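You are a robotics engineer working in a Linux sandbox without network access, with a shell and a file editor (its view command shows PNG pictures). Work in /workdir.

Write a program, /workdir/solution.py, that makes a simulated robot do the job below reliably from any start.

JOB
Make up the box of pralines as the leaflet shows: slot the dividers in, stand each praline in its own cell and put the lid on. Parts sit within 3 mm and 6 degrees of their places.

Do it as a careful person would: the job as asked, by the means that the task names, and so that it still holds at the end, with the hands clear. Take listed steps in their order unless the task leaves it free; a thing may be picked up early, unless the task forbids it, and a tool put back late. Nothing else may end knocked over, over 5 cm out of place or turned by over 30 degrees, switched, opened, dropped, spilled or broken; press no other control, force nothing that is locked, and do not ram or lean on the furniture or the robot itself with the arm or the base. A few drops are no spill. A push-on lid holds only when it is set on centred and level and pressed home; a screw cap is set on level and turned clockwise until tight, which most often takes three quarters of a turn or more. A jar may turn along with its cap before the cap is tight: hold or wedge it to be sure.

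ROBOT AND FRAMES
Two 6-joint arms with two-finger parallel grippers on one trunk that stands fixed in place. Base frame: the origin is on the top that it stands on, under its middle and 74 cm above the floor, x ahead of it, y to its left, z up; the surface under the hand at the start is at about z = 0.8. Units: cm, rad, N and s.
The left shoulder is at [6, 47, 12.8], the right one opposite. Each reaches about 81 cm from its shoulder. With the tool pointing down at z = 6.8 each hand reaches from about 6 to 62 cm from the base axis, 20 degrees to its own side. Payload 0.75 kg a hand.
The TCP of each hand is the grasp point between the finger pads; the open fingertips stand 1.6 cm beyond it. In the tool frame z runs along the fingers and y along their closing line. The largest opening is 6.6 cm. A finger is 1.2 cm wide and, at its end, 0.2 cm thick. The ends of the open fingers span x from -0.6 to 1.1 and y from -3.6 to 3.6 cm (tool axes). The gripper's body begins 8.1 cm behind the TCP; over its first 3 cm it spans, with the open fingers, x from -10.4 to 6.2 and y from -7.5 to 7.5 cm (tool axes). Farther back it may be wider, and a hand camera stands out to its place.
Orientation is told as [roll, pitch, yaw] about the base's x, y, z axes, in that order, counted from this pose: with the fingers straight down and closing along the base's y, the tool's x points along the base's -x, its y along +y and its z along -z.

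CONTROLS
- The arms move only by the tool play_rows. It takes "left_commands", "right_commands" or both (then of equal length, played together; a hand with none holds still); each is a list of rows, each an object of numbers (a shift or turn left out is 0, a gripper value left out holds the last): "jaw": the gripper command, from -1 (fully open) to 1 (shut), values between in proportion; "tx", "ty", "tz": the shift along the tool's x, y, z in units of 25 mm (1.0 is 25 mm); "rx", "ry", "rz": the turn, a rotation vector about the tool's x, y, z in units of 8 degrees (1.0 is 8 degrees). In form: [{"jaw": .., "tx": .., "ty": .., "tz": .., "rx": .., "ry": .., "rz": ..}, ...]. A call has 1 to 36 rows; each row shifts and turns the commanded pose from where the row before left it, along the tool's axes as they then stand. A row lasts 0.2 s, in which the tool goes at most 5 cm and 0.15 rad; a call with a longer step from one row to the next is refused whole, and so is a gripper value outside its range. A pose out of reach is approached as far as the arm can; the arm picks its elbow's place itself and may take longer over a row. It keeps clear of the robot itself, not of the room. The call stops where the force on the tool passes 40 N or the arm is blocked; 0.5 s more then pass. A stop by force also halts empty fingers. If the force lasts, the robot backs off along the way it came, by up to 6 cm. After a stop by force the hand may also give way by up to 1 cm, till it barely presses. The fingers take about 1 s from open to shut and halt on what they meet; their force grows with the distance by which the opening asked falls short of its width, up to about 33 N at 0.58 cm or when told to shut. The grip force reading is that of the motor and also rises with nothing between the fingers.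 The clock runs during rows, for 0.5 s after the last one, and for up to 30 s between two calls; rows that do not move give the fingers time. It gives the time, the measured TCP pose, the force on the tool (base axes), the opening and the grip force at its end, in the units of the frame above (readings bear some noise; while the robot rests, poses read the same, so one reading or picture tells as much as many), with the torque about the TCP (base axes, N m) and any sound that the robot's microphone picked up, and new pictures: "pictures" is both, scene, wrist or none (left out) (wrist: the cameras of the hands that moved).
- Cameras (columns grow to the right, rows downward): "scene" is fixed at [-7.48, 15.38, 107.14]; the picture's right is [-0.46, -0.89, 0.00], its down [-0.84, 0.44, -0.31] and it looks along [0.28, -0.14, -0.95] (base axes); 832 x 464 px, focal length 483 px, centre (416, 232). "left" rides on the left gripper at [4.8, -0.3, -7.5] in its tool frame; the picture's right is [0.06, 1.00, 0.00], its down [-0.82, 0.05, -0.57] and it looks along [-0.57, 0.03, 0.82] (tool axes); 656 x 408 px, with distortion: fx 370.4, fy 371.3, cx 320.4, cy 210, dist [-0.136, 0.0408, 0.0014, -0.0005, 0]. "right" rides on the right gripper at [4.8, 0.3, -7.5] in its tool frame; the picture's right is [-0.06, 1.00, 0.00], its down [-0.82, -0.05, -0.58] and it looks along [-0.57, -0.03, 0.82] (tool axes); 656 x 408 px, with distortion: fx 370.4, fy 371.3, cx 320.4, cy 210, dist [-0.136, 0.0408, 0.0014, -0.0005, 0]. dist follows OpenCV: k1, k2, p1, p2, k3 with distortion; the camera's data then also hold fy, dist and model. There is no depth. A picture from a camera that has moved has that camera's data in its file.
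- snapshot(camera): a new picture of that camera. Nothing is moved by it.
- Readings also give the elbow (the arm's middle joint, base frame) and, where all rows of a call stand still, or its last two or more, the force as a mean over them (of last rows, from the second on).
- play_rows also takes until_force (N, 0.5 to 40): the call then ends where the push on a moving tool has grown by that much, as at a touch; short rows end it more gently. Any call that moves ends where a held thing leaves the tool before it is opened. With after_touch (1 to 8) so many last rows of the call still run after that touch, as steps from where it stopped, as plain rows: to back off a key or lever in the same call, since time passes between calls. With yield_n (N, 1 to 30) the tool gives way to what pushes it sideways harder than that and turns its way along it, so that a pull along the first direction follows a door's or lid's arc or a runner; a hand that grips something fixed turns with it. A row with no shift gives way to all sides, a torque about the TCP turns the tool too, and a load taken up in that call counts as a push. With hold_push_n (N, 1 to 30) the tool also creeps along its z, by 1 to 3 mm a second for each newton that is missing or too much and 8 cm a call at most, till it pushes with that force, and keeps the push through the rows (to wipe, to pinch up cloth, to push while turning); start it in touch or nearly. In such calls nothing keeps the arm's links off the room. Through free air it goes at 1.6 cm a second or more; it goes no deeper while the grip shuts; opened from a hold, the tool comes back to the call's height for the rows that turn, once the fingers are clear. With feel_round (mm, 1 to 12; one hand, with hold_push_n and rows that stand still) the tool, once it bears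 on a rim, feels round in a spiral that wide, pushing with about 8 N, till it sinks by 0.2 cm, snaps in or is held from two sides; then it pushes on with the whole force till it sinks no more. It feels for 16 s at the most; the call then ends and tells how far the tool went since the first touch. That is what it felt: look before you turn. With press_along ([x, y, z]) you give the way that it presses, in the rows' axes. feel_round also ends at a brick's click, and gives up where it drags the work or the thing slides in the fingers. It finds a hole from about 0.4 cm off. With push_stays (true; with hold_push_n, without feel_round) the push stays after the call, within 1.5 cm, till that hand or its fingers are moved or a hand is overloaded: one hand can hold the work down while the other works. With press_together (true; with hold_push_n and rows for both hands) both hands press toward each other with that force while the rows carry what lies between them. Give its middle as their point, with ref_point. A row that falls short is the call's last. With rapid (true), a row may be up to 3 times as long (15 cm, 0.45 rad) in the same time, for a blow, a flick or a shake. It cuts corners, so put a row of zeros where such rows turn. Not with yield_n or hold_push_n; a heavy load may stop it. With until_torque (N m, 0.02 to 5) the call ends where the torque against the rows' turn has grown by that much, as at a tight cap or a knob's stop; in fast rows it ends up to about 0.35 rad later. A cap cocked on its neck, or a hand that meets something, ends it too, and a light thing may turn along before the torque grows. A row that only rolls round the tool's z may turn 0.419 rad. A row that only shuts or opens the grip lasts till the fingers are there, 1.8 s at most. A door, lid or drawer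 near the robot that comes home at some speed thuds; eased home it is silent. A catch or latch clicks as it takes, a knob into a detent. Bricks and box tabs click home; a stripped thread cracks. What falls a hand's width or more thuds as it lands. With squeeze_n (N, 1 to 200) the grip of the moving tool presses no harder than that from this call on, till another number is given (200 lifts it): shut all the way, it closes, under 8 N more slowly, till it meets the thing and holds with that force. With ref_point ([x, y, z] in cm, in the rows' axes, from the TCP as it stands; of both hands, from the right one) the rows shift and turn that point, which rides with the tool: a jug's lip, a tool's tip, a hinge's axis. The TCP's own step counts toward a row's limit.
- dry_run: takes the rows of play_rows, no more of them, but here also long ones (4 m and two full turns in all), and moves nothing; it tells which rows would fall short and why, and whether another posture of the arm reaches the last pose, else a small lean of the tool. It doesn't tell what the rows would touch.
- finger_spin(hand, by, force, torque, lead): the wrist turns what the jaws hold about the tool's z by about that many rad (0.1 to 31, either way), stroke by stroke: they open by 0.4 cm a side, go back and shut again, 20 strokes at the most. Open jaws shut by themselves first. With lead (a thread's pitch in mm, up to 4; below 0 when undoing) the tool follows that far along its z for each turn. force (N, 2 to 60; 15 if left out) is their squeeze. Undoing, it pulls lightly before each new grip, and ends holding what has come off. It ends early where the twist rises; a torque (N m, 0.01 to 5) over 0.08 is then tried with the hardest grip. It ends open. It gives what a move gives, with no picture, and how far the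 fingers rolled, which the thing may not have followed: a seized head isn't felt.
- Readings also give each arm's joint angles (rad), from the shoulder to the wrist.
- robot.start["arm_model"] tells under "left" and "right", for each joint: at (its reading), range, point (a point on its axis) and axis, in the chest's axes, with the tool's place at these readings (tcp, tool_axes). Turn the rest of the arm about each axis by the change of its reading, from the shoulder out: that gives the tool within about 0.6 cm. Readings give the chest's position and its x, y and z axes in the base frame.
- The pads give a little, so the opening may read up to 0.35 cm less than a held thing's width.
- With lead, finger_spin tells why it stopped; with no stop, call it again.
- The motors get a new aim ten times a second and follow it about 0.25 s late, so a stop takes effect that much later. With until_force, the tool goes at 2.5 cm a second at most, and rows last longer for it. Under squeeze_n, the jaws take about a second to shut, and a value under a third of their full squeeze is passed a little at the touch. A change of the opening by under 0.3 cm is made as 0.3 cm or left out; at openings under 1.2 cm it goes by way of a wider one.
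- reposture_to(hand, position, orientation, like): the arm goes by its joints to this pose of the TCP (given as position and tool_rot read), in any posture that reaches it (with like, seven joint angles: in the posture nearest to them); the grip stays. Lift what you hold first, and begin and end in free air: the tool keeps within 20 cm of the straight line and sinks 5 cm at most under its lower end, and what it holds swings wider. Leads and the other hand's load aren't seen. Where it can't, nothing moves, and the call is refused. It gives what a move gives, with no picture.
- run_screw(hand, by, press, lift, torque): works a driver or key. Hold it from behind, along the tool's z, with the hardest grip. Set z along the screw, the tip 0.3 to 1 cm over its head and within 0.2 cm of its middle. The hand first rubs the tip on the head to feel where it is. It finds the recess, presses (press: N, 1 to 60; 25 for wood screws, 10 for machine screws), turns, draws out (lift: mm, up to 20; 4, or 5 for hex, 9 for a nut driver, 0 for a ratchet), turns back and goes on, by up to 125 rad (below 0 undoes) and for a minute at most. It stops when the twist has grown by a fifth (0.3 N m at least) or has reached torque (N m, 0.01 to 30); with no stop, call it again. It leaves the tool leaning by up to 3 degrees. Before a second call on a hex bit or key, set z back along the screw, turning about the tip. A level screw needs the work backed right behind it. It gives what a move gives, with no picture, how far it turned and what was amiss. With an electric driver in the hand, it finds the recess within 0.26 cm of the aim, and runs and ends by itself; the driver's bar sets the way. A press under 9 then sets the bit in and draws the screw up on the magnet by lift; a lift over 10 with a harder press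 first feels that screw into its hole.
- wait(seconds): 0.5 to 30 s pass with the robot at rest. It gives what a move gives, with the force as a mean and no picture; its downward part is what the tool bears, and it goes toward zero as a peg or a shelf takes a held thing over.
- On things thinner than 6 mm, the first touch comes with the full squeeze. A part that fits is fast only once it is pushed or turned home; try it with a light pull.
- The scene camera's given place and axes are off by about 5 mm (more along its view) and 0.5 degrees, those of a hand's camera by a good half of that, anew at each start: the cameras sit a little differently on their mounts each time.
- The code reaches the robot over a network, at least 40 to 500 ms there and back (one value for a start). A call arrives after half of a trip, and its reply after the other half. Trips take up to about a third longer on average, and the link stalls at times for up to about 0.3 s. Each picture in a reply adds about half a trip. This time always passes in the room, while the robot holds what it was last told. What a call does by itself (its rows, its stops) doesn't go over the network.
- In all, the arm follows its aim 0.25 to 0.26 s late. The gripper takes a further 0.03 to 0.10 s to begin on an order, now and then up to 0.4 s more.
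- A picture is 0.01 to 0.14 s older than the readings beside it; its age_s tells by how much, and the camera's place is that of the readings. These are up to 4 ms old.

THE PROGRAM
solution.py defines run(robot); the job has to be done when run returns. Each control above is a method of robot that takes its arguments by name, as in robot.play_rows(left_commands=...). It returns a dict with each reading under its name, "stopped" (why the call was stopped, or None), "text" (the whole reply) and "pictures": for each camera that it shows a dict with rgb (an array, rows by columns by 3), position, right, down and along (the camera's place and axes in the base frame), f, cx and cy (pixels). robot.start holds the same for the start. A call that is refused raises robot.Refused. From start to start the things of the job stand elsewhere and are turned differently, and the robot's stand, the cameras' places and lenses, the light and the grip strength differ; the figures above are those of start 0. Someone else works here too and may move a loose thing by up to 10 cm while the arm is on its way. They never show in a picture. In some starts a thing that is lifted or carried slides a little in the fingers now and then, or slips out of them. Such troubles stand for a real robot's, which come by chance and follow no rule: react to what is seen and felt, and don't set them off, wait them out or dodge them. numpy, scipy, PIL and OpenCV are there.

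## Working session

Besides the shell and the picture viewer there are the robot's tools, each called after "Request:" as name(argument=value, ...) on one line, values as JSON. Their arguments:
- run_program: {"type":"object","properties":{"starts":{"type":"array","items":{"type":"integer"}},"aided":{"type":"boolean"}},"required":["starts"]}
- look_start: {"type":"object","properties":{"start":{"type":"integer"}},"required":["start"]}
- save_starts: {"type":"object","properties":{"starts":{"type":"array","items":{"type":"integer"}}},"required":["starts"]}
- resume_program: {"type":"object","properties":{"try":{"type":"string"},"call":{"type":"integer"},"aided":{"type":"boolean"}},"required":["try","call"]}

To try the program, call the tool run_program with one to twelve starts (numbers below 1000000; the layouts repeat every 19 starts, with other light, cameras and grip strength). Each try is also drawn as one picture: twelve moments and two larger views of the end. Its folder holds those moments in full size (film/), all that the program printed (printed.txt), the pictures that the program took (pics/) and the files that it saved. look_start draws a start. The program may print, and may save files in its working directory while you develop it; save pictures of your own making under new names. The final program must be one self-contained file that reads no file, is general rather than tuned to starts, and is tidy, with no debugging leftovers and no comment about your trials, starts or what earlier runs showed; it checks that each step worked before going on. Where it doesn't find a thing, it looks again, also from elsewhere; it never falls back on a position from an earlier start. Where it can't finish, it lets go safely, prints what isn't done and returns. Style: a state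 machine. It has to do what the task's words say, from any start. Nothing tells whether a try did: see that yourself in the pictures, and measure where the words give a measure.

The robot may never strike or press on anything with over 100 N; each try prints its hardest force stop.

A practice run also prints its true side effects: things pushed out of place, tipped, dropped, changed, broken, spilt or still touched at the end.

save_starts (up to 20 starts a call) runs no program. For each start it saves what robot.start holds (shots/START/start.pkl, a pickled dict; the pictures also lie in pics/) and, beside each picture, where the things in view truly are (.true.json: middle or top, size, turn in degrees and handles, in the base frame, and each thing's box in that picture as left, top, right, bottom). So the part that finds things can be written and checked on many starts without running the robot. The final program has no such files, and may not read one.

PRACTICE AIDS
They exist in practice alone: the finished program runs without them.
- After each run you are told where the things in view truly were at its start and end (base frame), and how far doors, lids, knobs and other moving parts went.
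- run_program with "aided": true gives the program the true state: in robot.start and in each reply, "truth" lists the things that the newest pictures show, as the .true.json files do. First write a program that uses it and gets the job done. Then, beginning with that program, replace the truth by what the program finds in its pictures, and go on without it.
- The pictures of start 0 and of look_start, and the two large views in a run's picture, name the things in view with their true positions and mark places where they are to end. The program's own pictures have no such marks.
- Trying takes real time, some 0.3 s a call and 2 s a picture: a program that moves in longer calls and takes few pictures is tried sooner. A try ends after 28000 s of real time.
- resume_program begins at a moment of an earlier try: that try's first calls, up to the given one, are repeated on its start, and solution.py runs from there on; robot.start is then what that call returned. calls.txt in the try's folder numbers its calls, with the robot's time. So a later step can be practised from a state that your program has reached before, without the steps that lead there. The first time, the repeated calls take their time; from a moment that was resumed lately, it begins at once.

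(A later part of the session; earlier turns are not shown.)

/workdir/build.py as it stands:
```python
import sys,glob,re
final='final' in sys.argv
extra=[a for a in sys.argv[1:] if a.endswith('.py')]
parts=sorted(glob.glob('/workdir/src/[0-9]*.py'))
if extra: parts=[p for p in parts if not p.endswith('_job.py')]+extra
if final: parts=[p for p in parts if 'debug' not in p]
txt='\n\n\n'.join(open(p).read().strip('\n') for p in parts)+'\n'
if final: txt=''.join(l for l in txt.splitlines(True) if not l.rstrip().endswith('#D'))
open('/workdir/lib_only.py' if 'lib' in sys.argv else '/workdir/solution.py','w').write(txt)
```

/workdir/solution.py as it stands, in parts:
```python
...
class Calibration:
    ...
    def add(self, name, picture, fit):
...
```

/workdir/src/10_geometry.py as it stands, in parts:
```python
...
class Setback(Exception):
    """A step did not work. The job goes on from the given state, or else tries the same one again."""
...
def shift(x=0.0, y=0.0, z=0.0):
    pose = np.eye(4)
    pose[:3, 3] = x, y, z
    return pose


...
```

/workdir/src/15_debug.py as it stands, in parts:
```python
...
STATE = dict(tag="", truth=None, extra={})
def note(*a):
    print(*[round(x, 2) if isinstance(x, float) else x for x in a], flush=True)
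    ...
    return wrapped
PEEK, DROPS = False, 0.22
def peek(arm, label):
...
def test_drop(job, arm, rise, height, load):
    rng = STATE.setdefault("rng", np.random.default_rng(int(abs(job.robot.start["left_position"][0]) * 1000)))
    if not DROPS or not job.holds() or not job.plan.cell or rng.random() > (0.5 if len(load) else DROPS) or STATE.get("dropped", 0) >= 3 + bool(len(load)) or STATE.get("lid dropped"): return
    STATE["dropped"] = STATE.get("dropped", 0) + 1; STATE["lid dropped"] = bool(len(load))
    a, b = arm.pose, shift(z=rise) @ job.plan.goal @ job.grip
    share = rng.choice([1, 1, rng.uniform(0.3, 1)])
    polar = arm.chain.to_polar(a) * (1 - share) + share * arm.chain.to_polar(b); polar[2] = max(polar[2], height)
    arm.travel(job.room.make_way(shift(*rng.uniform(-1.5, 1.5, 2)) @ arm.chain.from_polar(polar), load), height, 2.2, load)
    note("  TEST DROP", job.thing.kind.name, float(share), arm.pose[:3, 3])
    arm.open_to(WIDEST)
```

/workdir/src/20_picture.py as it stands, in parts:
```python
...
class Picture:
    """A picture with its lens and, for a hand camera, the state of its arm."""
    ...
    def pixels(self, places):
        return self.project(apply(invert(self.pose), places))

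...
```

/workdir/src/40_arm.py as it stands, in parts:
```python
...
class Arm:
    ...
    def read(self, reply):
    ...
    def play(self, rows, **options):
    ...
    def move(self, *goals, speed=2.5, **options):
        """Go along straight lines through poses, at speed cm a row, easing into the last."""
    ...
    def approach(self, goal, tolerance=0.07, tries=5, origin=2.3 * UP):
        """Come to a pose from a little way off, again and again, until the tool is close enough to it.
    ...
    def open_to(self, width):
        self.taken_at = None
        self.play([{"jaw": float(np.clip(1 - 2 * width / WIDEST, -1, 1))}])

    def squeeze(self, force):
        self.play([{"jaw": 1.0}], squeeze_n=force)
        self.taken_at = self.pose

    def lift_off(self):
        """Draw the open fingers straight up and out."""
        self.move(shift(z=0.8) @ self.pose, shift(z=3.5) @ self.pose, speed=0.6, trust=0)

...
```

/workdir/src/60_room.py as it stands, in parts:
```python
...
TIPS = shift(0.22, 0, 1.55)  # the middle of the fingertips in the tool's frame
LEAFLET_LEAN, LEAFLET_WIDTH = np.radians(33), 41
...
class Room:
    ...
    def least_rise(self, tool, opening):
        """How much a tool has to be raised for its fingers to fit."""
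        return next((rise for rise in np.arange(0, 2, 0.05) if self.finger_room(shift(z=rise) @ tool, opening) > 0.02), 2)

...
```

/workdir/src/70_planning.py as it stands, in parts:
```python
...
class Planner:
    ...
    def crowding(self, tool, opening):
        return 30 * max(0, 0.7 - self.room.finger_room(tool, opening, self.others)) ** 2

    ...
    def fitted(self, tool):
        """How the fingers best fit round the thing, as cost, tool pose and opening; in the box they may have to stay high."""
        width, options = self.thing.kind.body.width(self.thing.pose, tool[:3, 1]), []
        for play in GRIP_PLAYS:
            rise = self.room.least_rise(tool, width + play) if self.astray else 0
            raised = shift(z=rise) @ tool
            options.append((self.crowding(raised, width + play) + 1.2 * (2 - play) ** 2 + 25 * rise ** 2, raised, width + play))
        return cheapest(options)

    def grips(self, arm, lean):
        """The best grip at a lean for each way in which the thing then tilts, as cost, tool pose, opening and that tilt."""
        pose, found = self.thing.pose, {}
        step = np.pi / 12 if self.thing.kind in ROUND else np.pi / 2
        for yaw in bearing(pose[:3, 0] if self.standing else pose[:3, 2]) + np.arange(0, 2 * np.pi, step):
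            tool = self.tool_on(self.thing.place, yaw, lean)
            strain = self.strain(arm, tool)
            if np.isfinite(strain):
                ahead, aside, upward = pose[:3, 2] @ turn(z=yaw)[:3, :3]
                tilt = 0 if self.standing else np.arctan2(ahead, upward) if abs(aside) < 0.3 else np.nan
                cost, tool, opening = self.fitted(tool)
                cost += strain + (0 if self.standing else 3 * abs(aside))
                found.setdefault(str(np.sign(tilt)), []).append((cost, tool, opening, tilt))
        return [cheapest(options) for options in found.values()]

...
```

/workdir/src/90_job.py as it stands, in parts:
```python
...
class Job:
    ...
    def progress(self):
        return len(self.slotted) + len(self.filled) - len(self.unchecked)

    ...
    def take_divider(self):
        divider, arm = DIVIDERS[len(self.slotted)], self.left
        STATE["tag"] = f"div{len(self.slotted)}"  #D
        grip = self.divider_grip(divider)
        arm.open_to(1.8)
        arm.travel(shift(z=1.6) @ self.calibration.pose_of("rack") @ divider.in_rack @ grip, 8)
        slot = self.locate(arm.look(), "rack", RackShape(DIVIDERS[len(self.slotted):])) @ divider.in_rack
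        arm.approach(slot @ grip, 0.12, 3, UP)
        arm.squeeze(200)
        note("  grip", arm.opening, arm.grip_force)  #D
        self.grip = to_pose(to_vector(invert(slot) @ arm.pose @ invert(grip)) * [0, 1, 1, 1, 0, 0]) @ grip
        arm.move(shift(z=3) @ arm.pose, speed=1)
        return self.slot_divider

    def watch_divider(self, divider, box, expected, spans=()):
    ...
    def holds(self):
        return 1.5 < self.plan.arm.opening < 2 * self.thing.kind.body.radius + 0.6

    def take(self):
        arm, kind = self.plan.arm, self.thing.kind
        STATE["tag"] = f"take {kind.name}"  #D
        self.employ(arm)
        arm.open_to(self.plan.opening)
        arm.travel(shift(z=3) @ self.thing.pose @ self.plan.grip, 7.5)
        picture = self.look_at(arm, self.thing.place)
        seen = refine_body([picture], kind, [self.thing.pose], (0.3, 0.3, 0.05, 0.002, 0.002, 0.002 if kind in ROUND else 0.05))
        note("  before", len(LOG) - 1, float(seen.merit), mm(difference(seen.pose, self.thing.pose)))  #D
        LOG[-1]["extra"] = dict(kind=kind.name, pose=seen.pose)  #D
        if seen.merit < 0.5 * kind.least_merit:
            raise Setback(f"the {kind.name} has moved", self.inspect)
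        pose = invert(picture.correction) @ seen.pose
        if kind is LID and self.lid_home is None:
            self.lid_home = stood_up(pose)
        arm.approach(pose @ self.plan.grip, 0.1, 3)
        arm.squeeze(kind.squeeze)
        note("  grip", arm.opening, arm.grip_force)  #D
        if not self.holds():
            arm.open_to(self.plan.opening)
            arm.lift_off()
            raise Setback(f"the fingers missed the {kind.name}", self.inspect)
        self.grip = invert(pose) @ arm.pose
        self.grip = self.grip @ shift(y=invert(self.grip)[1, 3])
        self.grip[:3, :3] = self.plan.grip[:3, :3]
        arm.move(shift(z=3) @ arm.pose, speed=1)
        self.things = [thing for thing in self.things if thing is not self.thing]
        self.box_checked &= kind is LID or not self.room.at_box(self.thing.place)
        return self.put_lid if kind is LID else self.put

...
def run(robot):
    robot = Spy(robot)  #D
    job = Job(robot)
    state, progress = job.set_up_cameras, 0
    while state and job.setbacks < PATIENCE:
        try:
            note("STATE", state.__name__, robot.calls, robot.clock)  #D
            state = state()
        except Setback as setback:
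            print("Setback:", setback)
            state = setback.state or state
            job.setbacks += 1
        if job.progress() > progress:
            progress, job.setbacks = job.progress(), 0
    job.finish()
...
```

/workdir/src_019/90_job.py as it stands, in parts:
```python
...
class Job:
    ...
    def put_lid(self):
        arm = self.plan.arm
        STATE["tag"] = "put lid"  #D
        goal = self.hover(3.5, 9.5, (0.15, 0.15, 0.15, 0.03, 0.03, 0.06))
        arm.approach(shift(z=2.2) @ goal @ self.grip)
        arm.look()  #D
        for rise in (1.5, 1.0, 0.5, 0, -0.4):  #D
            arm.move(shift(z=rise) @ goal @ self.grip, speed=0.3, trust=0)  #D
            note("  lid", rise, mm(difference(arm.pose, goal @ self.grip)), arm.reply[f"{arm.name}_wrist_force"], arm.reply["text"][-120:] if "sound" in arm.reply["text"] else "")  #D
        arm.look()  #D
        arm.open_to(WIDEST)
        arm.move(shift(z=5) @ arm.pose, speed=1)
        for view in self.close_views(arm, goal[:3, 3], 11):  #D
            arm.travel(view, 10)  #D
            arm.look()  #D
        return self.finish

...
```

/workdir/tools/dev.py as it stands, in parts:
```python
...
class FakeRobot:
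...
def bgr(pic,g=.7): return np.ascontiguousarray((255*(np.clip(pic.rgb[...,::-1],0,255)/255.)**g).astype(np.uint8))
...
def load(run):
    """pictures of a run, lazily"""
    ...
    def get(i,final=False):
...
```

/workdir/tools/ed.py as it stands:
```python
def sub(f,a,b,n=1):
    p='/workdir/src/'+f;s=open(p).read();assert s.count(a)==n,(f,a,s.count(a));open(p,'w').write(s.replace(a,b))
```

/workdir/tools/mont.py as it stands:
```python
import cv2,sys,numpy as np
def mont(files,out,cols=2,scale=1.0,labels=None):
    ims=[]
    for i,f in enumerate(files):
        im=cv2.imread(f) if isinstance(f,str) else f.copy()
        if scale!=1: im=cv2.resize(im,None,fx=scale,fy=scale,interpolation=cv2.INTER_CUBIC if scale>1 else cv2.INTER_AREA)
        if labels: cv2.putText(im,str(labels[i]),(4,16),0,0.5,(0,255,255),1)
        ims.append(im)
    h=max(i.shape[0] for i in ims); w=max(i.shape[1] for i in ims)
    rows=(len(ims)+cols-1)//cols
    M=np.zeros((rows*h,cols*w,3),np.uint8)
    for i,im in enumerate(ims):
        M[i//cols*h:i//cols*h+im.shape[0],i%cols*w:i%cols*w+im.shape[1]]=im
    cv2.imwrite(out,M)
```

```bash
cd /workdir && python - <<'E'
exec(open('tools/ed.py').read())
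sub('70_planning.py','''            rise = self.room.least_rise(tool, width + play) if self.astray else 0
            raised = shift(z=rise) @ tool
            options.append((self.crowding(raised, width + play) + 1.2 * (2 - play) ** 2 + 25 * rise ** 2, raised, width + play))
''','''            rise = self.room.least_rise(shift(z=-0.1) @ tool, width + play) if self.astray else 0
            raised = shift(z=rise) @ tool
            options.append((self.crowding(raised, width + play) + 1.2 * (2 - play) ** 2 + 150 * rise ** 2, raised, width + play))
''')
sub('70_planning.py','''(0 if self.standing else 3 * abs(aside))''','''(0 if self.standing else 150 if self.astray else 3) * abs(aside)''')
sub('90_job.py','''        return 1.5 < self.plan.arm.opening < 2 * self.thing.kind.body.radius + 0.6
''','''        arm = self.plan.arm
        return arm.taken_at is not None and 1.5 < arm.opening < 2 * self.thing.kind.body.radius + 0.6
''')
sub('90_job.py','''        arm.approach(pose @ self.plan.grip, 0.1, 3)
        arm.squeeze(kind.squeeze)
        note("  grip", arm.opening, arm.grip_force)  #D
        if not self.holds():
            arm.open_to(self.plan.opening)
            arm.lift_off()
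            raise Setback(f"the fingers missed the {kind.name}", self.inspect)
''','''        arm.approach(pose @ self.plan.grip, *((0.1, 3) if picture.box is None else (0.05, 5)))
        arm.squeeze(kind.squeeze)
        note("  grip", arm.opening, arm.grip_force, "tips", (picture.correction @ arm.pose @ TIPS)[2, 3])  #D
        hard_squeeze(self, arm)  #D
''')
sub('90_job.py','''        arm.move(shift(z=3) @ arm.pose, speed=1)
        self.things = [thing for thing in self.things if thing is not self.thing]
''','''        return self.lift

    def lift(self):
        arm, kind = self.plan.arm, self.thing.kind
        if self.holds():
            arm.move(shift(z=3) @ arm.taken_at, speed=1)
        if not self.holds():
            arm.open_to(self.plan.opening)
            arm.lift_off()
            raise Setback(f"the fingers do not hold the {kind.name}", self.inspect)
        self.things = [thing for thing in self.things if thing is not self.thing]
''')
sub('90_job.py','''            note("STATE", state.__name__, robot.calls, robot.clock)  #D
''','''            note("STATE", state.__name__, robot.calls, robot.clock)  #D
            if job.progress() >= STOP_AT or robot.calls > MAX_CALLS: break  #D
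''')
sub('15_debug.py','PEEK, DROPS = False, 0.22','''PEEK, DROPS, STOP_AT, MAX_CALLS, HARD = False, 0.7, 9, 900, True
def hard_squeeze(job, arm):
    if HARD and not STATE.get("hard"):
        STATE["hard"] = f = {21: 200, 26: 16}.get(round(job.room.box[0, 3] / 5 - 0.2) * 5 + 1, 11)
        arm.squeeze(f); arm.play([{}] * 5); note("  HARD", f, arm.opening, arm.grip_force); arm.squeeze(2.5)''')
sub('15_debug.py','>= 3 + bool(len(load))','>= 5 + bool(len(load))')
E
python build.py
```

```text
(no output)
```

Request:
run_program(starts=[172,175,182], aided=true)

```text
start 172: the program ran to its end; ended at 1807 s after 499 calls; force stops 0; side effects: praline sweet5 broken; picture: runs/024_start172/film.png
truly, at the start (base frame, cm): long divider middle [10.9, 26.0, 1.7], turned -90.0 degrees; long divider middle [13.7, 26.0, 1.7], turned -90.0 degrees; short divider middle [16.5, 26.0, 1.7], turned -90.0 degrees; short divider middle [19.3, 26.0, 1.7], turned -90.0 degrees; short divider middle [22.1, 26.0, 1.7], turned -90.0 degrees; dark praline middle [36.3, -1.3, 1.2], turned -9.0 degrees; dark praline middle [24.8, -22.0, 2.6], turned 162.0 degrees; dark praline middle [35.2, -40.3, 1.2], turned -82.0 degrees; cherry praline middle [17.0, -34.1, 2.7], turned -167.0 degrees; cherry praline middle [39.0, -7.0, 1.3], turned -176.0 degrees; cherry praline middle [9.2, -28.2, 1.3], turned -84.0 degrees; cherry praline middle [33.6, -17.7, 1.3], turned 120.0 degrees; pistachio praline middle [39.1, -23.4, 1.2], turned 131.0 degrees; pistachio praline middle [6.8, -16.7, 1.2], turned 10.0 degrees; layered praline middle [1.8, -23.1, 1.2], turned -84.0 degrees; layered praline middle [32.8, -26.5, 1.2], turned 45.0 degrees
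truly, at the end (base frame, cm): long divider middle [22.9, 0.1, 2.1], turned -90.0 degrees; long divider middle [18.9, 0.0, 2.1], turned -90.0 degrees; short divider middle [21.0, -4.0, 2.1], turned 0.0 degrees; short divider middle [20.9, 0.1, 2.1], turned 0.0 degrees; short divider middle [20.9, 4.0, 2.1], turned 0.0 degrees; dark praline middle [36.3, -1.3, 1.2], turned -9.0 degrees; dark praline middle [16.3, 6.1, 2.3], turned 180.0 degrees; dark praline middle [24.8, -22.0, 2.6], turned 162.0 degrees; dark praline middle [35.2, -40.3, 1.2], turned -82.0 degrees; cherry praline middle [17.0, -34.1, 2.7], turned -167.0 degrees; cherry praline middle [39.0, -7.0, 1.3], turned -176.0 degrees; cherry praline middle [9.2, -28.2, 1.3], turned -84.0 degrees; cherry praline middle [33.6, -17.7, 1.3], turned 120.0 degrees; pistachio praline middle [39.1, -23.4, 1.2], turned 131.0 degrees; pistachio praline middle [6.8, -16.7, 1.2], turned 10.0 degrees; layered praline middle [1.8, -23.1, 1.2], turned -84.0 degrees

start 175: the program ran to its end; ended at 2139 s after 775 calls; force stops 0; side effects: none; picture: runs/024_start175/film.png
truly, at the start (base frame, cm): long divider middle [15.9, 31.0, 1.7], turned -90.0 degrees; long divider middle [18.7, 31.0, 1.7], turned -90.0 degrees; short divider middle [21.5, 31.0, 1.7], turned -90.0 degrees; short divider middle [24.3, 31.0, 1.7], turned -90.0 degrees; short divider middle [27.1, 31.0, 1.7], turned -90.0 degrees; dark praline middle [7.9, 9.6, 1.2], turned -117.0 degrees; dark praline middle [29.0, -15.0, 2.6], turned 153.0 degrees; dark praline middle [6.1, -11.7, 1.2], turned -50.0 degrees; dark praline middle [21.9, -18.4, 2.6], turned 150.0 degrees; cherry praline middle [43.8, -25.0, 1.3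], turned -77.0 degrees; cherry praline middle [38.2, 3.3, 1.3], turned 161.0 degrees; cherry praline middle [23.9, -41.5, 1.3], turned 25.0 degrees; cherry praline middle [9.5, -18.7, 1.3], turned -147.0 degrees; pistachio praline middle [13.4, 2.9, 1.2], turned 33.0 degrees; pistachio praline middle [37.4, 10.0, 1.2], turned -142.0 degrees; layered praline middle [27.7, -9.1, 1.2], turned 113.0 degrees
truly, at the end (base frame, cm): long divider middle [28.1, 4.9, 2.1], turned -90.0 degrees; long divider middle [24.1, 5.0, 2.1], turned -90.0 degrees; short divider middle [26.0, 1.0, 2.1], turned 0.0 degrees; short divider middle [26.0, 5.0, 2.1], turned 0.0 degrees; short divider middle [26.0, 9.0, 2.1], turned 0.0 degrees; dark praline middle [26.1, 7.0, 2.4], turned 16.0 degrees; dark praline middle [30.0, -1.0, 2.4], turned 137.0 degrees; dark praline middle [22.1, 11.0, 2.4], turned -119.0 degrees; dark praline middle [26.1, 3.0, 2.4], turned -35.0 degrees; cherry praline middle [43.8, -25.0, 1.3], turned -77.0 degrees; cherry praline middle [38.2, 3.3, 1.3], turned 161.0 degrees; cherry praline middle [23.9, -41.5, 1.3], turned 25.0 degrees; cherry praline middle [9.5, -18.7, 1.3], turned -147.0 degrees; pistachio praline middle [13.4, 2.9, 1.2], turned 33.0 degrees; pistachio praline middle [37.4, 10.0, 1.2], turned -142.0 degrees; layered praline middle [27.8, -9.4, 1.2], turned 125.0 degrees

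start 182: the program ran to its end; ended at 2798 s after 884 calls; force stops 0; side effects: none; picture: runs/024_start182/film.png
truly, at the start (base frame, cm): long divider middle [20.9, 36.0, 1.7], turned -90.0 degrees; long divider middle [23.7, 36.0, 1.7], turned -90.0 degrees; short divider middle [26.5, 36.0, 1.7], turned -90.0 degrees; short divider middle [29.3, 36.0, 1.7], turned -90.0 degrees; short divider middle [32.1, 36.0, 1.7], turned -90.0 degrees; dark praline middle [43.1, 6.2, 1.2], turned -36.0 degrees; dark praline middle [29.1, -10.0, 2.6], turned -3.0 degrees; dark praline middle [13.9, -23.1, 1.2], turned -167.0 degrees; dark praline middle [30.2, -23.2, 2.6], turned 36.0 degrees; cherry praline middle [49.7, 3.9, 1.3], turned 18.0 degrees; cherry praline middle [31.5, -36.2, 1.3], turned -45.0 degrees; cherry praline middle [47.0, -21.4, 1.4], turned -18.0 degrees; cherry praline middle [45.9, -32.3, 1.3], turned -178.0 degrees; pistachio praline middle [42.1, 21.9, 1.2], turned -12.0 degrees; pistachio praline middle [37.9, -2.4, 1.2], turned 14.0 degrees; layered praline middle [47.1, -11.3, 1.2], turned -17.0 degrees
truly, at the end (base frame, cm): long divider middle [33.1, 10.0, 2.1], turned -90.0 degrees; long divider middle [29.1, 10.0, 2.1], turned -90.0 degrees; short divider middle [31.1, 6.0, 2.1], turned 0.0 degrees; short divider middle [31.1, 10.0, 2.1], turned 0.0 degrees; short divider middle [31.1, 14.0, 2.1], turned 0.0 degrees; dark praline middle [31.1, 12.0, 2.4], turned -51.0 degrees; dark praline middle [35.2, 3.9, 2.4], turned -48.0 degrees; dark praline middle [27.1, 16.0, 2.4], turned -139.0 degrees; dark praline middle [31.1, 8.0, 2.4], turned 59.0 degrees; cherry praline middle [49.7, 3.9, 1.3],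 turned 18.0 degrees; cherry praline middle [31.5, -36.2, 1.3], turned -45.0 degrees; cherry praline middle [47.0, -21.4, 1.4], turned -18.0 degrees; cherry praline middle [45.9, -32.3, 1.3], turned -178.0 degrees; pistachio praline middle [42.1, 21.9, 1.2], turned -12.0 degrees; pistachio praline middle [38.1, -1.9, 1.2], turned 0.0 degrees; layered praline middle [47.1, -11.3, 1.2], turned -17.0 degrees
```

```bash
cd /workdir; grep HARD runs/024*/printed.txt; for r in 172 175 182; do echo == $r; awk '/TEST DROP/{c++} c>=1' runs/024_start$r/printed.txt | grep -E "confirm|plan .* None|  grip|Setback|TEST|Not done" | grep -v "'la'" | sed -E 's/array|Setback: the (left|right) arm was stopped|; the commanded.*//g' | cut -c1-125 | uniq -c | head -32; done
```

```text
runs/024_start172/printed.txt:  HARD 200 1.86 24.3
runs/024_start175/printed.txt:  HARD 16 2.53 13.1
runs/024_start182/printed.txt:  HARD 11 2.61 9.2
== 172
      1   TEST DROP dark praline 1.0 [16.1   6.58  8.21]
      1 Setback: the dark praline slipped out of the fingers
      1   confirm 82 [('da', 2.8, ([16.14,  4.79,  2.36]), 76)]
      1   plan left 326.81 None [45.5  49.5   1.57] open 3.38 [21.89] [([-10.89,   5.04,  65.18]), ([-38.32, -17.2 , -65.83])]
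      1   grip 1.6 1.6 tips 3.22
      1 : stopped in row 3 (left hand): the held thing left the tool
      1 Setback: the fingers do not hold the dark praline
      1   confirm 86 [('da', 2.9, ([16.  ,  4.77,  1.89]), 104)]
      1   plan left 497.69 None [45.5  49.5   1.76] open 4.78 [62.48] [([  0.  ,   0.  , -11.44]), ([-38.34, -17.15, -65.9 ])]
      1   grip 2.11 2.5 tips 2.91
      1 : stopped in row 4 (left hand): the held thing left the tool
      1 Setback: the fingers do not hold the dark praline
      1   confirm 90 [('da', 2.0, ([20.1 ,  2.  ,  3.68]), 63), ('da', 4.5, ([16.01,  5.12,  2.25]), 88)]
      1   plan left 354.94 None [45.5  49.5   1.79] open 4.79 [46.16] [([ -0.  ,  -0.  , -12.14]), ([-38.24, -17.36, -65.58])]
      1   grip 2.05 1.7 tips 2.86
      1 : stopped in row 4 (left hand): the held thing left the tool
      1 Setback: the fingers do not hold the dark praline
      1   confirm 94 [('da', 4.5, ([16.  ,  5.11,  2.21]), 88)]
      1   plan left 356.48 None [45.5  49.5   1.79] open 4.78 [46.05] [([ -0.  ,  -0.  , -13.37]), ([-38.24, -17.36, -65.58])]
      1   grip 2.75 2.0 tips 2.86
      1 Setback: the fingers do not hold the dark praline
      1   confirm 98 [('da', 4.5, ([15.96,  5.12,  2.2 ]), 88), ('da', 4.6, ([15.96,  5.11,  2.19]), 88)]
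      1   plan left 375.88 None [45.5  49.5   1.79] open 4.78 [46.04] [([ -0.  ,   0.  , -13.32]), ([-38.26, -17.33, -65.63])]
      1   grip 1.9 2.1 tips 2.96
      1 : stopped in row 3 (left hand): the held thing left the tool
      1 Setback: the fingers do not hold the dark praline
      1   confirm 102 [('da', 4.8, ([16.  ,  5.16,  2.22]), 88)]
      1   plan left 358.59 None [45.5  49.5   1.77] open 4.79 [40.3] [([  1.35,   5.85, -13.04]), ([-38.3 , -17.24, -65.76])]
      1   grip 1.92 3.9 tips 2.93
      1 : stopped in row 3 (left hand): the held thing left the tool
      1 Setback: the fingers do not hold the dark praline
      1   confirm 106 [('da', 4.8, ([15.99,  5.19,  2.16]), 88), ('da', 4.8, ([15.98,  5.21,  2.22]), 88)]
== 175
      1   TEST DROP dark praline 0.83 [20.97  1.63  8.  ]
      1 Setback: the dark praline slipped out of the fingers
      1   confirm 88 [('da', 4.9, ([21.48,  3.55,  2.8 ]), 169)]
      1   plan left 184.78 None [-4.   15.    1.35] open 3.44 [118.48] [([-8.63, 28.73, 16.71]), ([-29.24, -30.15, -44.13])]
      1   grip 2.77 2.9 tips 2.82
      1   confirm 96 [('da', 5.7, ([-3.97, 14.18,  1.38]), 114)]
      1   plan left 39.52 None [-4.   15.    1.74] open 4.79 [36.16] [([ 27.29,  23.48, -49.29]), ([-28.85, -30.52, -43.38])]
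      1   grip 2.72 3.0 tips 0.83
      1   confirm 101 [('da', 10.2, ([-3.23, 15.74,  1.25]), 0), ('da', 10.2, ([-3.23, 15.74,  1.25]), 0)]
      1   grip 2.74 2.0 tips 0.97
      1   confirm 109 [('da', 9.9, ([ 21.43, -18.43,   2.6 ]), 0), ('da', 9.9, ([ 21.43, -18.43,   2.6 ]), 0)]
      1   grip 2.75 2.9 tips 2.39
      1   TEST DROP dark praline 0.69 [24.09 -3.29 10.94]
      1 Setback: the dark praline slipped out of the fingers
      1   confirm 127 [('da', 7.6, ([7.51, 9.57, 1.06]), 0)]
      1   grip 2.66 6.8 tips 0.32
      1   TEST DROP dark praline 1.0 [26.16  4.29  7.94]
      1 Setback: the dark praline slipped out of the fingers
      1   confirm 145 [('da', 4.7, ([26.12,  2.37,  2.81]), 132)]
      1   plan left 227.74 None [ 5.   13.5   1.39] open 3.39 [90.01] [([  0.  ,   0.  , -24.57]), ([ 37.53, -18.85,  63.33])]
      1   grip 2.72 1.9 tips 3.18
      1   confirm 153 [('da', 5.3, ([ 5.32, 13.36,  1.31]), 91)]
      1   plan left 30.0 None [ 5.   13.5   1.61] open 4.78 [24.7] [([-21.14,  11.37,  61.73]), ([ 37.29, -19.32,  62.61])]
      1   grip 2.72 2.8 tips 0.72
      1   confirm 158 [('da', 10.5, ([ 4.76, 13.99,  1.21]), 0)]
      1   grip 2.72 2.5 tips 1.09
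      1   TEST DROP dark praline 1.0 [25.3   7.79  7.94]
      1 Setback: the dark praline slipped out of the fingers
      1   confirm 176 [('da', 5.0, ([26.21,  6.39,  2.73]), 90)]
      1   plan left 193.23 None [ 5.   13.5   1.79] open 3.38 [54.03] [([ 0.37, -5.99,  3.55]), ([ 37.53, -18.85,  63.34])]
      1   grip 2.58 3.0 tips 2.98
      1   confirm 184 [('da', 10.4, ([ 3.38, 14.14,  1.23]), 0), ('da', 1.0, ([ 3.77, 14.  ,  0.81]), 153)]
== 182
      1   TEST DROP dark praline 1.0 [35.51  4.01  7.82]
      1 Setback: the dark praline slipped out of the fingers
      1   confirm 69 [('da', 4.7, ([34.15,  4.27,  2.58]), 91)]
      1   plan left 207.85 None [14.   9.   1.8] open 4.79 [48.97] [([  -0.  ,   -0.  , -114.77]), ([ 31.95, -27.27,  49.52])]
      1   grip 2.77 2.4 tips 2.91
      1 Setback: the fingers do not hold the dark praline
      1   confirm 73 [('da', 4.9, ([34.15,  4.12,  2.64]), 90)]
      1   plan left 193.07 None [14.   9.   1.8] open 4.79 [48.01] [([   0.  ,    0.  , -115.58]), ([ 31.93, -27.29,  49.48])]
      1   grip 2.61 3.8 tips 2.95
      1   confirm 81 [('da', 10.8, ([12.57,  9.77,  0.99]), 0), ('da', 1.9, ([12.95,  9.62,  0.37]), 138)]
      1   grip 2.77 2.1 tips 0.85
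      1   TEST DROP dark praline 1.0 [26.47 17.34  8.12]
      1 Setback: the dark praline slipped out of the fingers
      1   confirm 99 [('da', 11.2, ([ 30.74, -22.77,   2.63]), 0)]
      1   grip 2.69 3.6 tips 2.41
      1   TEST DROP dark praline 0.74 [35.85 -4.43  7.81]
      1 Setback: the dark praline slipped out of the fingers
      1   confirm 117 [('da', 4.3, ([27.1 , 15.64,  2.61]), 90)]
      1   plan left 192.14 None [ 8.  13.5  1.8] open 4.79 [47.92] [([  0.,   0., -23.]), ([ 35.76, -22.03,  58.36])]
      1   grip 2.38 2.4 tips 3.16
      1   confirm 125 [('da', 10.3, ([ 6.45, 14.65,  0.97]), 0), ('da', -0.6, ([ 7.88, 13.99,  0.6 ]), 101)]
      1   grip 2.69 3.8 tips 0.67
      1   TEST DROP dark praline 1.0 [25.84 16.68  7.87]
      1 Setback: the dark praline slipped out of the fingers
      1   confirm 143 [('da', 4.2, ([27.31, 16.93,  2.72]), 90)]
      1   plan left 166.86 None [ 6.5  15.    1.79] open 4.79 [48.12] [([ 0.  ,  0.  , 55.59]), ([ 36.7 , -20.42,  60.91])]
      1   grip 2.38 3.5 tips 3.08
      1 : stopped in row 4 (left hand): the held thing left the tool
      1 Setback: the fingers do not hold the dark praline
      1   confirm 147 [('da', 4.7, ([27.19, 16.86,  2.7 ]), 90)]
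      1   plan left 178.18 None [ 6.5 15.   1.8] open 4.79 [48.1] [([-0.  ,  0.  , 56.29]), ([ 36.72, -20.39,  60.96])]
      1   grip 2.57 1.4 tips 3.02
```

```bash
cd /workdir && python - <<'E'
exec(open('tools/ed.py').read())
sub('15_debug.py','PEEK, DROPS, STOP_AT, MAX_CALLS, HARD = False, 0.7, 9, 900, True','PEEK, DROPS, STOP_AT, MAX_CALLS, HARD = False, 0, 99, 9000, False')
E
ls shots | tr '\n' ' '; python - <<'E'
exec(open('/workdir/tools/dev.py').read())
ims=[];lab=[]
for n in range(19):
    st=pickle.load(open(f'shots/{n}/start.pkl','rb'))
    bc={1:(21,0),6:(21,0),17:(31,-5),5:(31,-5),0:(31,5),4:(26,5)}.get(n,(31,10))
    p=Picture(st['pictures']['scene'])
    v,u=np.mgrid[30:0:-.16,30:-30:-.16]
    P=np.stack([bc[0]+22+v*np.sin(LEAFLET_LEAN),bc[1]+u,v*np.cos(LEAFLET_LEAN)],-1)
    ims.append(cv2.remap(bgr(p,1),p.pixels(P).astype(np.float32),None,cv2.INTER_CUBIC));lab.append(str(n))
mont(ims,'v/a.png',cols=5,scale=1,labels=lab)
E
```

```text
0 1 10 11 12 13 14 15 16 17 18 2 3 4 5 6 7 8 9 
```

View /workdir/v/a.png

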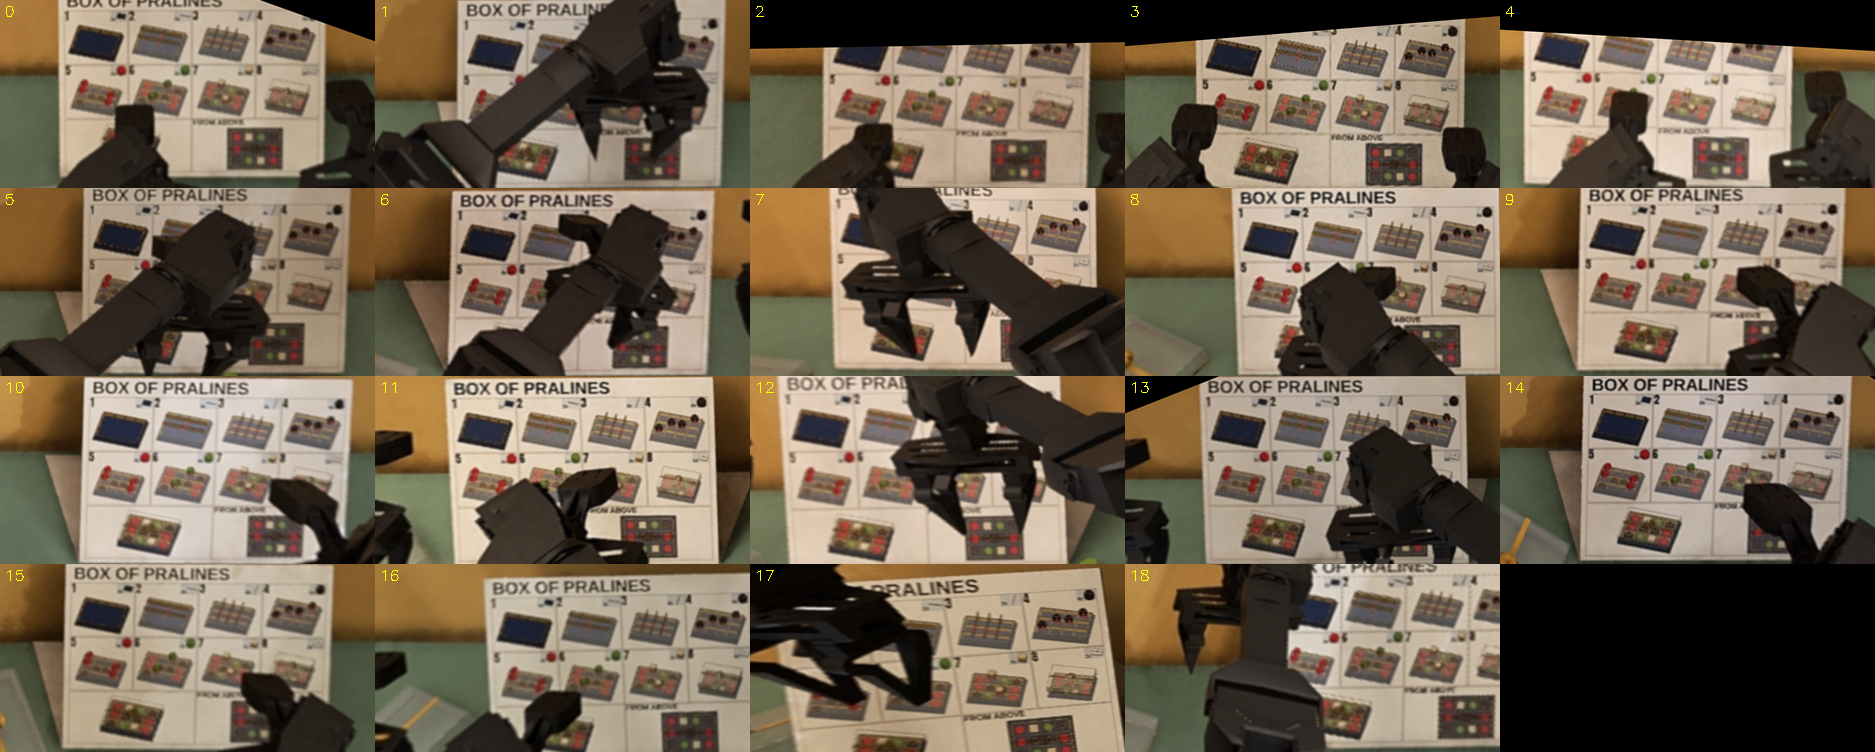

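```bash
cd /workdir && python build.py final && wc solution.py && cat > tools/lint.py <<'E'
import ast,re,builtins,collections
src=open('/workdir/solution.py').read();tree=ast.parse(src)
words=collections.Counter(re.findall(r'[A-Za-z_]\w*',re.sub(r'""".*?"""','',src,flags=re.S)))
defs=set()
for n in ast.walk(tree):
    if isinstance(n,(ast.FunctionDef,ast.ClassDef)): defs.add(n.name)
    elif isinstance(n,ast.Name) and isinstance(n.ctx,ast.Store): defs.add(n.id)
    elif isinstance(n,ast.arg): defs.add(n.arg)
    elif isinstance(n,ast.alias): defs.add(n.asname or n.name)
    elif isinstance(n,ast.ExceptHandler) and n.name: defs.add(n.name)
print('once:',[d for d in defs if words[d]<2])
print('undefined:',{n.id for n in ast.walk(tree) if isinstance(n,ast.Name) and n.id not in defs and not hasattr(builtins,n.id)})
st={n.attr for n in ast.walk(tree) if isinstance(n,ast.Attribute) and isinstance(n.ctx,ast.Store)};ld={n.attr for n in ast.walk(tree) if isinstance(n,ast.Attribute) and isinstance(n.ctx,ast.Load)}
print('attrs never read:',st-ld)
for f in ast.walk(tree):
    if isinstance(f,ast.FunctionDef):
        s={n.id for n in ast.walk(f) if isinstance(n,ast.Name) and isinstance(n.ctx,ast.Store)}|{a.arg for a in f.args.args};l={n.id for n in ast.walk(f) if isinstance(n,ast.Name) and isinstance(n.ctx,ast.Load)}
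        if s-l-{'_','self'}: print('unused in',f.name,s-l-{'_','self'})
print('longest',sorted(map(len,src.split('\n')))[-5:], sum(len(l)>130 for l in src.split('\n')))
E
python tools/lint.py; sed -n 136,199p src/20_picture.py; sed -n 111,215p src/30_shapes.py
```

```text
 1886 11771 98190 solution.py
once: ['run']
undefined: set()
attrs never read: {'limits'}
longest [141, 142, 144, 149, 155] 18

def fit_edges(picture, channel, edges_at, pose, leeway, reaches):
    """Move a pose, within its leeway along and about its own axes, until the edges lie on the picture's.

    edges_at(pose) gives points on the edges and directions that have the brighter side on their right.
    """
    start, prior = pose, np.diag(np.asarray(leeway, float) ** -2)
    for count, reach in enumerate(np.repeat(reaches, 2)):
        if count % 4 == 0:
            points, directions = edges_at(pose)
            if len(points) < 6:
                return Fit(start, prior, 0, 0.0)
        pixels, normals = picture.edge_normals(apply(pose, points), directions @ pose[:3, :3].T)
        found, strength = seek_edges(channel, pixels, normals, reach)
        for _ in range(3):
            seen = apply(pose, points)
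            pixels = picture.project(seen)
            slope = 1e4 * ((picture.project(seen + 1e-4 * pose[:3, :3].T[:, None]) - pixels) * normals).sum(2).T
            jacobian = np.c_[slope, np.cross(points, slope)]
            misses = ((found - pixels) * normals).sum(1)
            weights = strength / (1 + (misses / (0.2 * reach)) ** 2)
            information = jacobian.T @ (jacobian * weights[:, None]) + prior
            pull = jacobian.T @ (weights * misses) - prior @ to_vector(invert(start) @ pose)
            pose = pose @ to_pose(np.linalg.solve(information, pull))
    agree = (strength > 0) & (np.abs(misses) < 1)
    return Fit(pose, information, int(agree.sum()), float(agree.mean()))


def fit_mount(pictures, mount):
    """Find where the camera truly sits on the hand from the outlines of the fingers."""
    points = np.concatenate([np.linspace(*edge, count) for edge, count in zip(FINGER_EDGES, (24, 18, 6))])
    directions = np.repeat(FINGER_EDGES[:, 1] - FINGER_EDGES[:, 0], (24, 18, 6), 0)
    directions = np.r_[directions, directions * [-1, 1, -1]]
    outlines = [np.concatenate([(points + [0, p.opening / 2, 0]) * [1, side, 1] for side in (1, -1)]) for p in pictures]
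    greys = [p.rgb.mean(2) for p in pictures]
    shifts = np.array(list(product(np.arange(-0.9, 0.91, 0.1), repeat=3)))
    contrast = np.zeros(len(shifts))
    for picture, outline, grey in list(zip(pictures, outlines, greys))[:2]:
        soft = np.log(cv2.GaussianBlur(grey, (0, 0), 2) + 10)
        normals = picture.edge_normals(apply(invert(mount), outline), directions @ mount[:3, :3])[1]
        pixels = picture.project(apply(invert(mount), outline - shifts[:, None]))
        contrast += (sample(soft, pixels + 3 * normals) - sample(soft, pixels - 3 * normals)).mean(1)
    change = np.r_[shifts[contrast.argmax()], 0, 0, 0]
    for reach in (10, 6, 4, 3, 2):
        view, targets = invert(nudge(mount, change)), []
        for picture, outline, grey in zip(pictures, outlines, greys):
            pixels, normals = picture.edge_normals(apply(view, outline), directions @ view[:3, :3].T)
            found, weights = seek_edges(grey, pixels, normals, reach)
            targets.append((found, normals * (weights * ((pixels > 3) & (pixels < picture.size - 4)).all(1))[:, None]))

        def misses(change):
            view = invert(nudge(mount, change))
            rows = [((found - picture.project(apply(view, outline))) * normals).sum(1)
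                    for picture, outline, (found, normals) in zip(pictures, outlines, targets)]
            return np.concatenate(rows + [change / np.repeat([0.6, 0.005], 3)])

        change = least_squares(misses, change, loss="cauchy", f_scale=0.2 * reach, x_scale="jac",
                               jac=lambda c: numeric_jacobian(misses, c), max_nfev=8).x
    return nudge(mount, change)


def numeric_jacobian(function, values, step=1e-4):
    base = function(values)
    return np.stack([(function(values + step * e) - base) / step for e in np.eye(len(values))], 1)
        keep, left, right = keep[shows], left[shows], right[shows]
        wide = (np.abs(beside(-1.8)[1] - left) < 0.27) & (np.abs(beside(1.8)[1] - right) < 0.27)
        return points[keep[wide]], directions[keep[wide]] * np.sign(right - left)[wide, None]

    def channel(self, picture):
        return picture.rgb @ np.float32(self.mix)

    def fit(self, picture, pose, leeway=(3.0, 0.15), reaches=(8, 6, 4, 3, 2, 2)):
        return fit_edges(picture, self.channel(picture), lambda at: self.visible_edges(picture, at),
                         pose, np.repeat(leeway, 3), reaches)

    def search(self, picture, pose, span):
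        """The best fit within span of a pose; on a poor one, the search goes on at other heights."""
        step, fits = 2.5 * pose[2, 3] / picture.focal[0], []
        turns = [turn(z=yaw) for yaw, in lattice((0.016 * span, 0.016 * span))]
        for rise in np.array([0, 0.3, -0.3, 0.6, -0.6, 0.9, -0.9]) * span:
            start = shift(*(rise * unit(-pose[:3, 3]))) @ pose
            start = match_edges(picture, self.channel(picture), self.visible_edges(picture, start, 0.6), start,
                                lattice((span, step), (span, step), (0, 1)), turns)
            fits.append(self.fit(picture, start))
            if fits[-1].share > 0.87:
                break
        return max(fits, key=lambda fit: fit.share * (fit.agreeing > 40))


class BoxShape(Shape):
    """The blue box with its slotted gold lining, its long side along y."""
    backdrop = 0.4

    def __init__(self, dividers=(), pralines=()):
        super().__init__()
        height = RIM - FLOOR
        for quarter in range(4):
            pose = turn(z=quarter * np.pi / 2) @ shift(z=FLOOR)
            inner, half, teeth = (7.96, 5.96, 3) if quarter % 2 else (5.96, 7.96, 4)
            self.comb(pose, teeth, half, height, (inner, inner + 0.32), 1.0)
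            self.block(pose, (inner + 0.32, inner + 0.55), (-half - 0.55, half + 0.55), (0, height - 0.1), 0.0, tracked=False)
            self.block(pose, (inner + 1.14, inner + 2.3), (-0.7 * half, 0.7 * half), (-0.4, -0.05), np.nan, tracked=False)
        self.block(np.eye(4), (-7.05, 7.05), (-9.04, 9.04), (0.8, FLOOR), 0.0)
        self.block(np.eye(4), (-8.6, 8.6), (-10.6, 10.6), (0, 0.8), 0.7, tracked=False)
        for divider in dividers:
            self.divider(divider, divider.in_box, 0.8)
        for middle in pralines:
            self.block(shift(*middle), (-1.4, 1.4), (-1.4, 1.4), (-1.15, 1.15), np.nan, tracked=False)


class RackShape(Shape):
    """The wooden rack with the dividers that stand in it."""
    backdrop = 0.0
    mix = (0.3, 1.0, -0.8)

    def __init__(self, dividers):
        super().__init__()
        for divider in dividers:
            self.divider(divider, divider.in_rack, 0.55)
        self.block(np.eye(4), (-6.9, 6.9), (-4.5, 4.5), (0, RACK_FLOOR), 0.3, tracked=False)
        for side in (-1, 1):
            self.block(shift(y=4 * side), (-6.9, 6.9), (-0.5, 0.5), (RACK_FLOOR, 1.5), 0.4, tracked=False)


def fit_divider(picture, box, placed, divider, pose, tool, spans):
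    """Fit a held divider in its own plane; the box is given in the camera's frame and all else in the box's."""
    def edges_at(seen):
        there, scene = invert(box) @ seen, BoxShape(placed)
        scene.edges = []
        scene.divider(divider, there, 0.8)
        scene.hand(tool)
        points, directions = scene.visible_edges(picture, box, 0.12)
        return apply(invert(there), points), directions @ there[:3, :3]

    gold, seen = BoxShape().channel(picture), box @ pose
    leeway, reaches = (0.02, 0.3, 1, 0.2, 0.005, 0.002), (4, 3, 2, 2)
    fit = fit_edges(picture, gold, edges_at, seen, leeway, reaches)
    for span in spans:
        if fit.share < 0.88:
            start = match_edges(picture, gold, edges_at(seen), seen, lattice((0, 1), (span, 0.1), (span, 0.1)),
                                [turn(x=pitch) for pitch, in lattice((0.2 * span, 0.02))])
            fit = max(fit, fit_edges(picture, gold, edges_at, start, leeway, reaches), key=lambda fit: fit.share)
    fit.pose = invert(box) @ fit.pose
    return fit


def blobs_on_table(picture, mask, height, areas):
    """Middle, yaw of the short side and area of each patch of a mask whose size on the table fits."""
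    mask = cv2.morphologyEx((mask * picture.clear).astype(np.uint8), cv2.MORPH_OPEN, np.ones((3, 3), np.uint8))
    mask = cv2.morphologyEx(mask, cv2.MORPH_CLOSE, np.ones((7, 7), np.uint8))
    found = []
    for contour in cv2.findContours(mask, cv2.RETR_EXTERNAL, cv2.CHAIN_APPROX_SIMPLE)[0]:
        if cv2.contourArea(contour) > 400:
            outline = picture.places(contour[:, 0], height)[:, :2].astype(np.float32)
            middle, sides, angle = cv2.minAreaRect(outline)
            area = cv2.contourArea(outline)
            if areas[0] < area < areas[1] and max(sides) < 26:
                found.append((*middle, wrap(np.radians(angle) + (sides[0] > sides[1]) * np.pi / 2, np.pi), area))
    return found


def blue_patches(picture):
    red, green, blue = np.moveaxis(picture.rgb, 2, 0)
    return blobs_on_table(picture, (blue > 1.25 * red + 4) & (blue > 1.08 * green + 2), FLOOR, (60, 340))


def wooden_patches(picture):
    red, green, blue = np.moveaxis(picture.rgb, 2, 0)
    return blobs_on_table(picture, (red > 1.12 * green) & (red > 1.7 * blue + 5) & (green > blue), 1.5, (70, 260))
```

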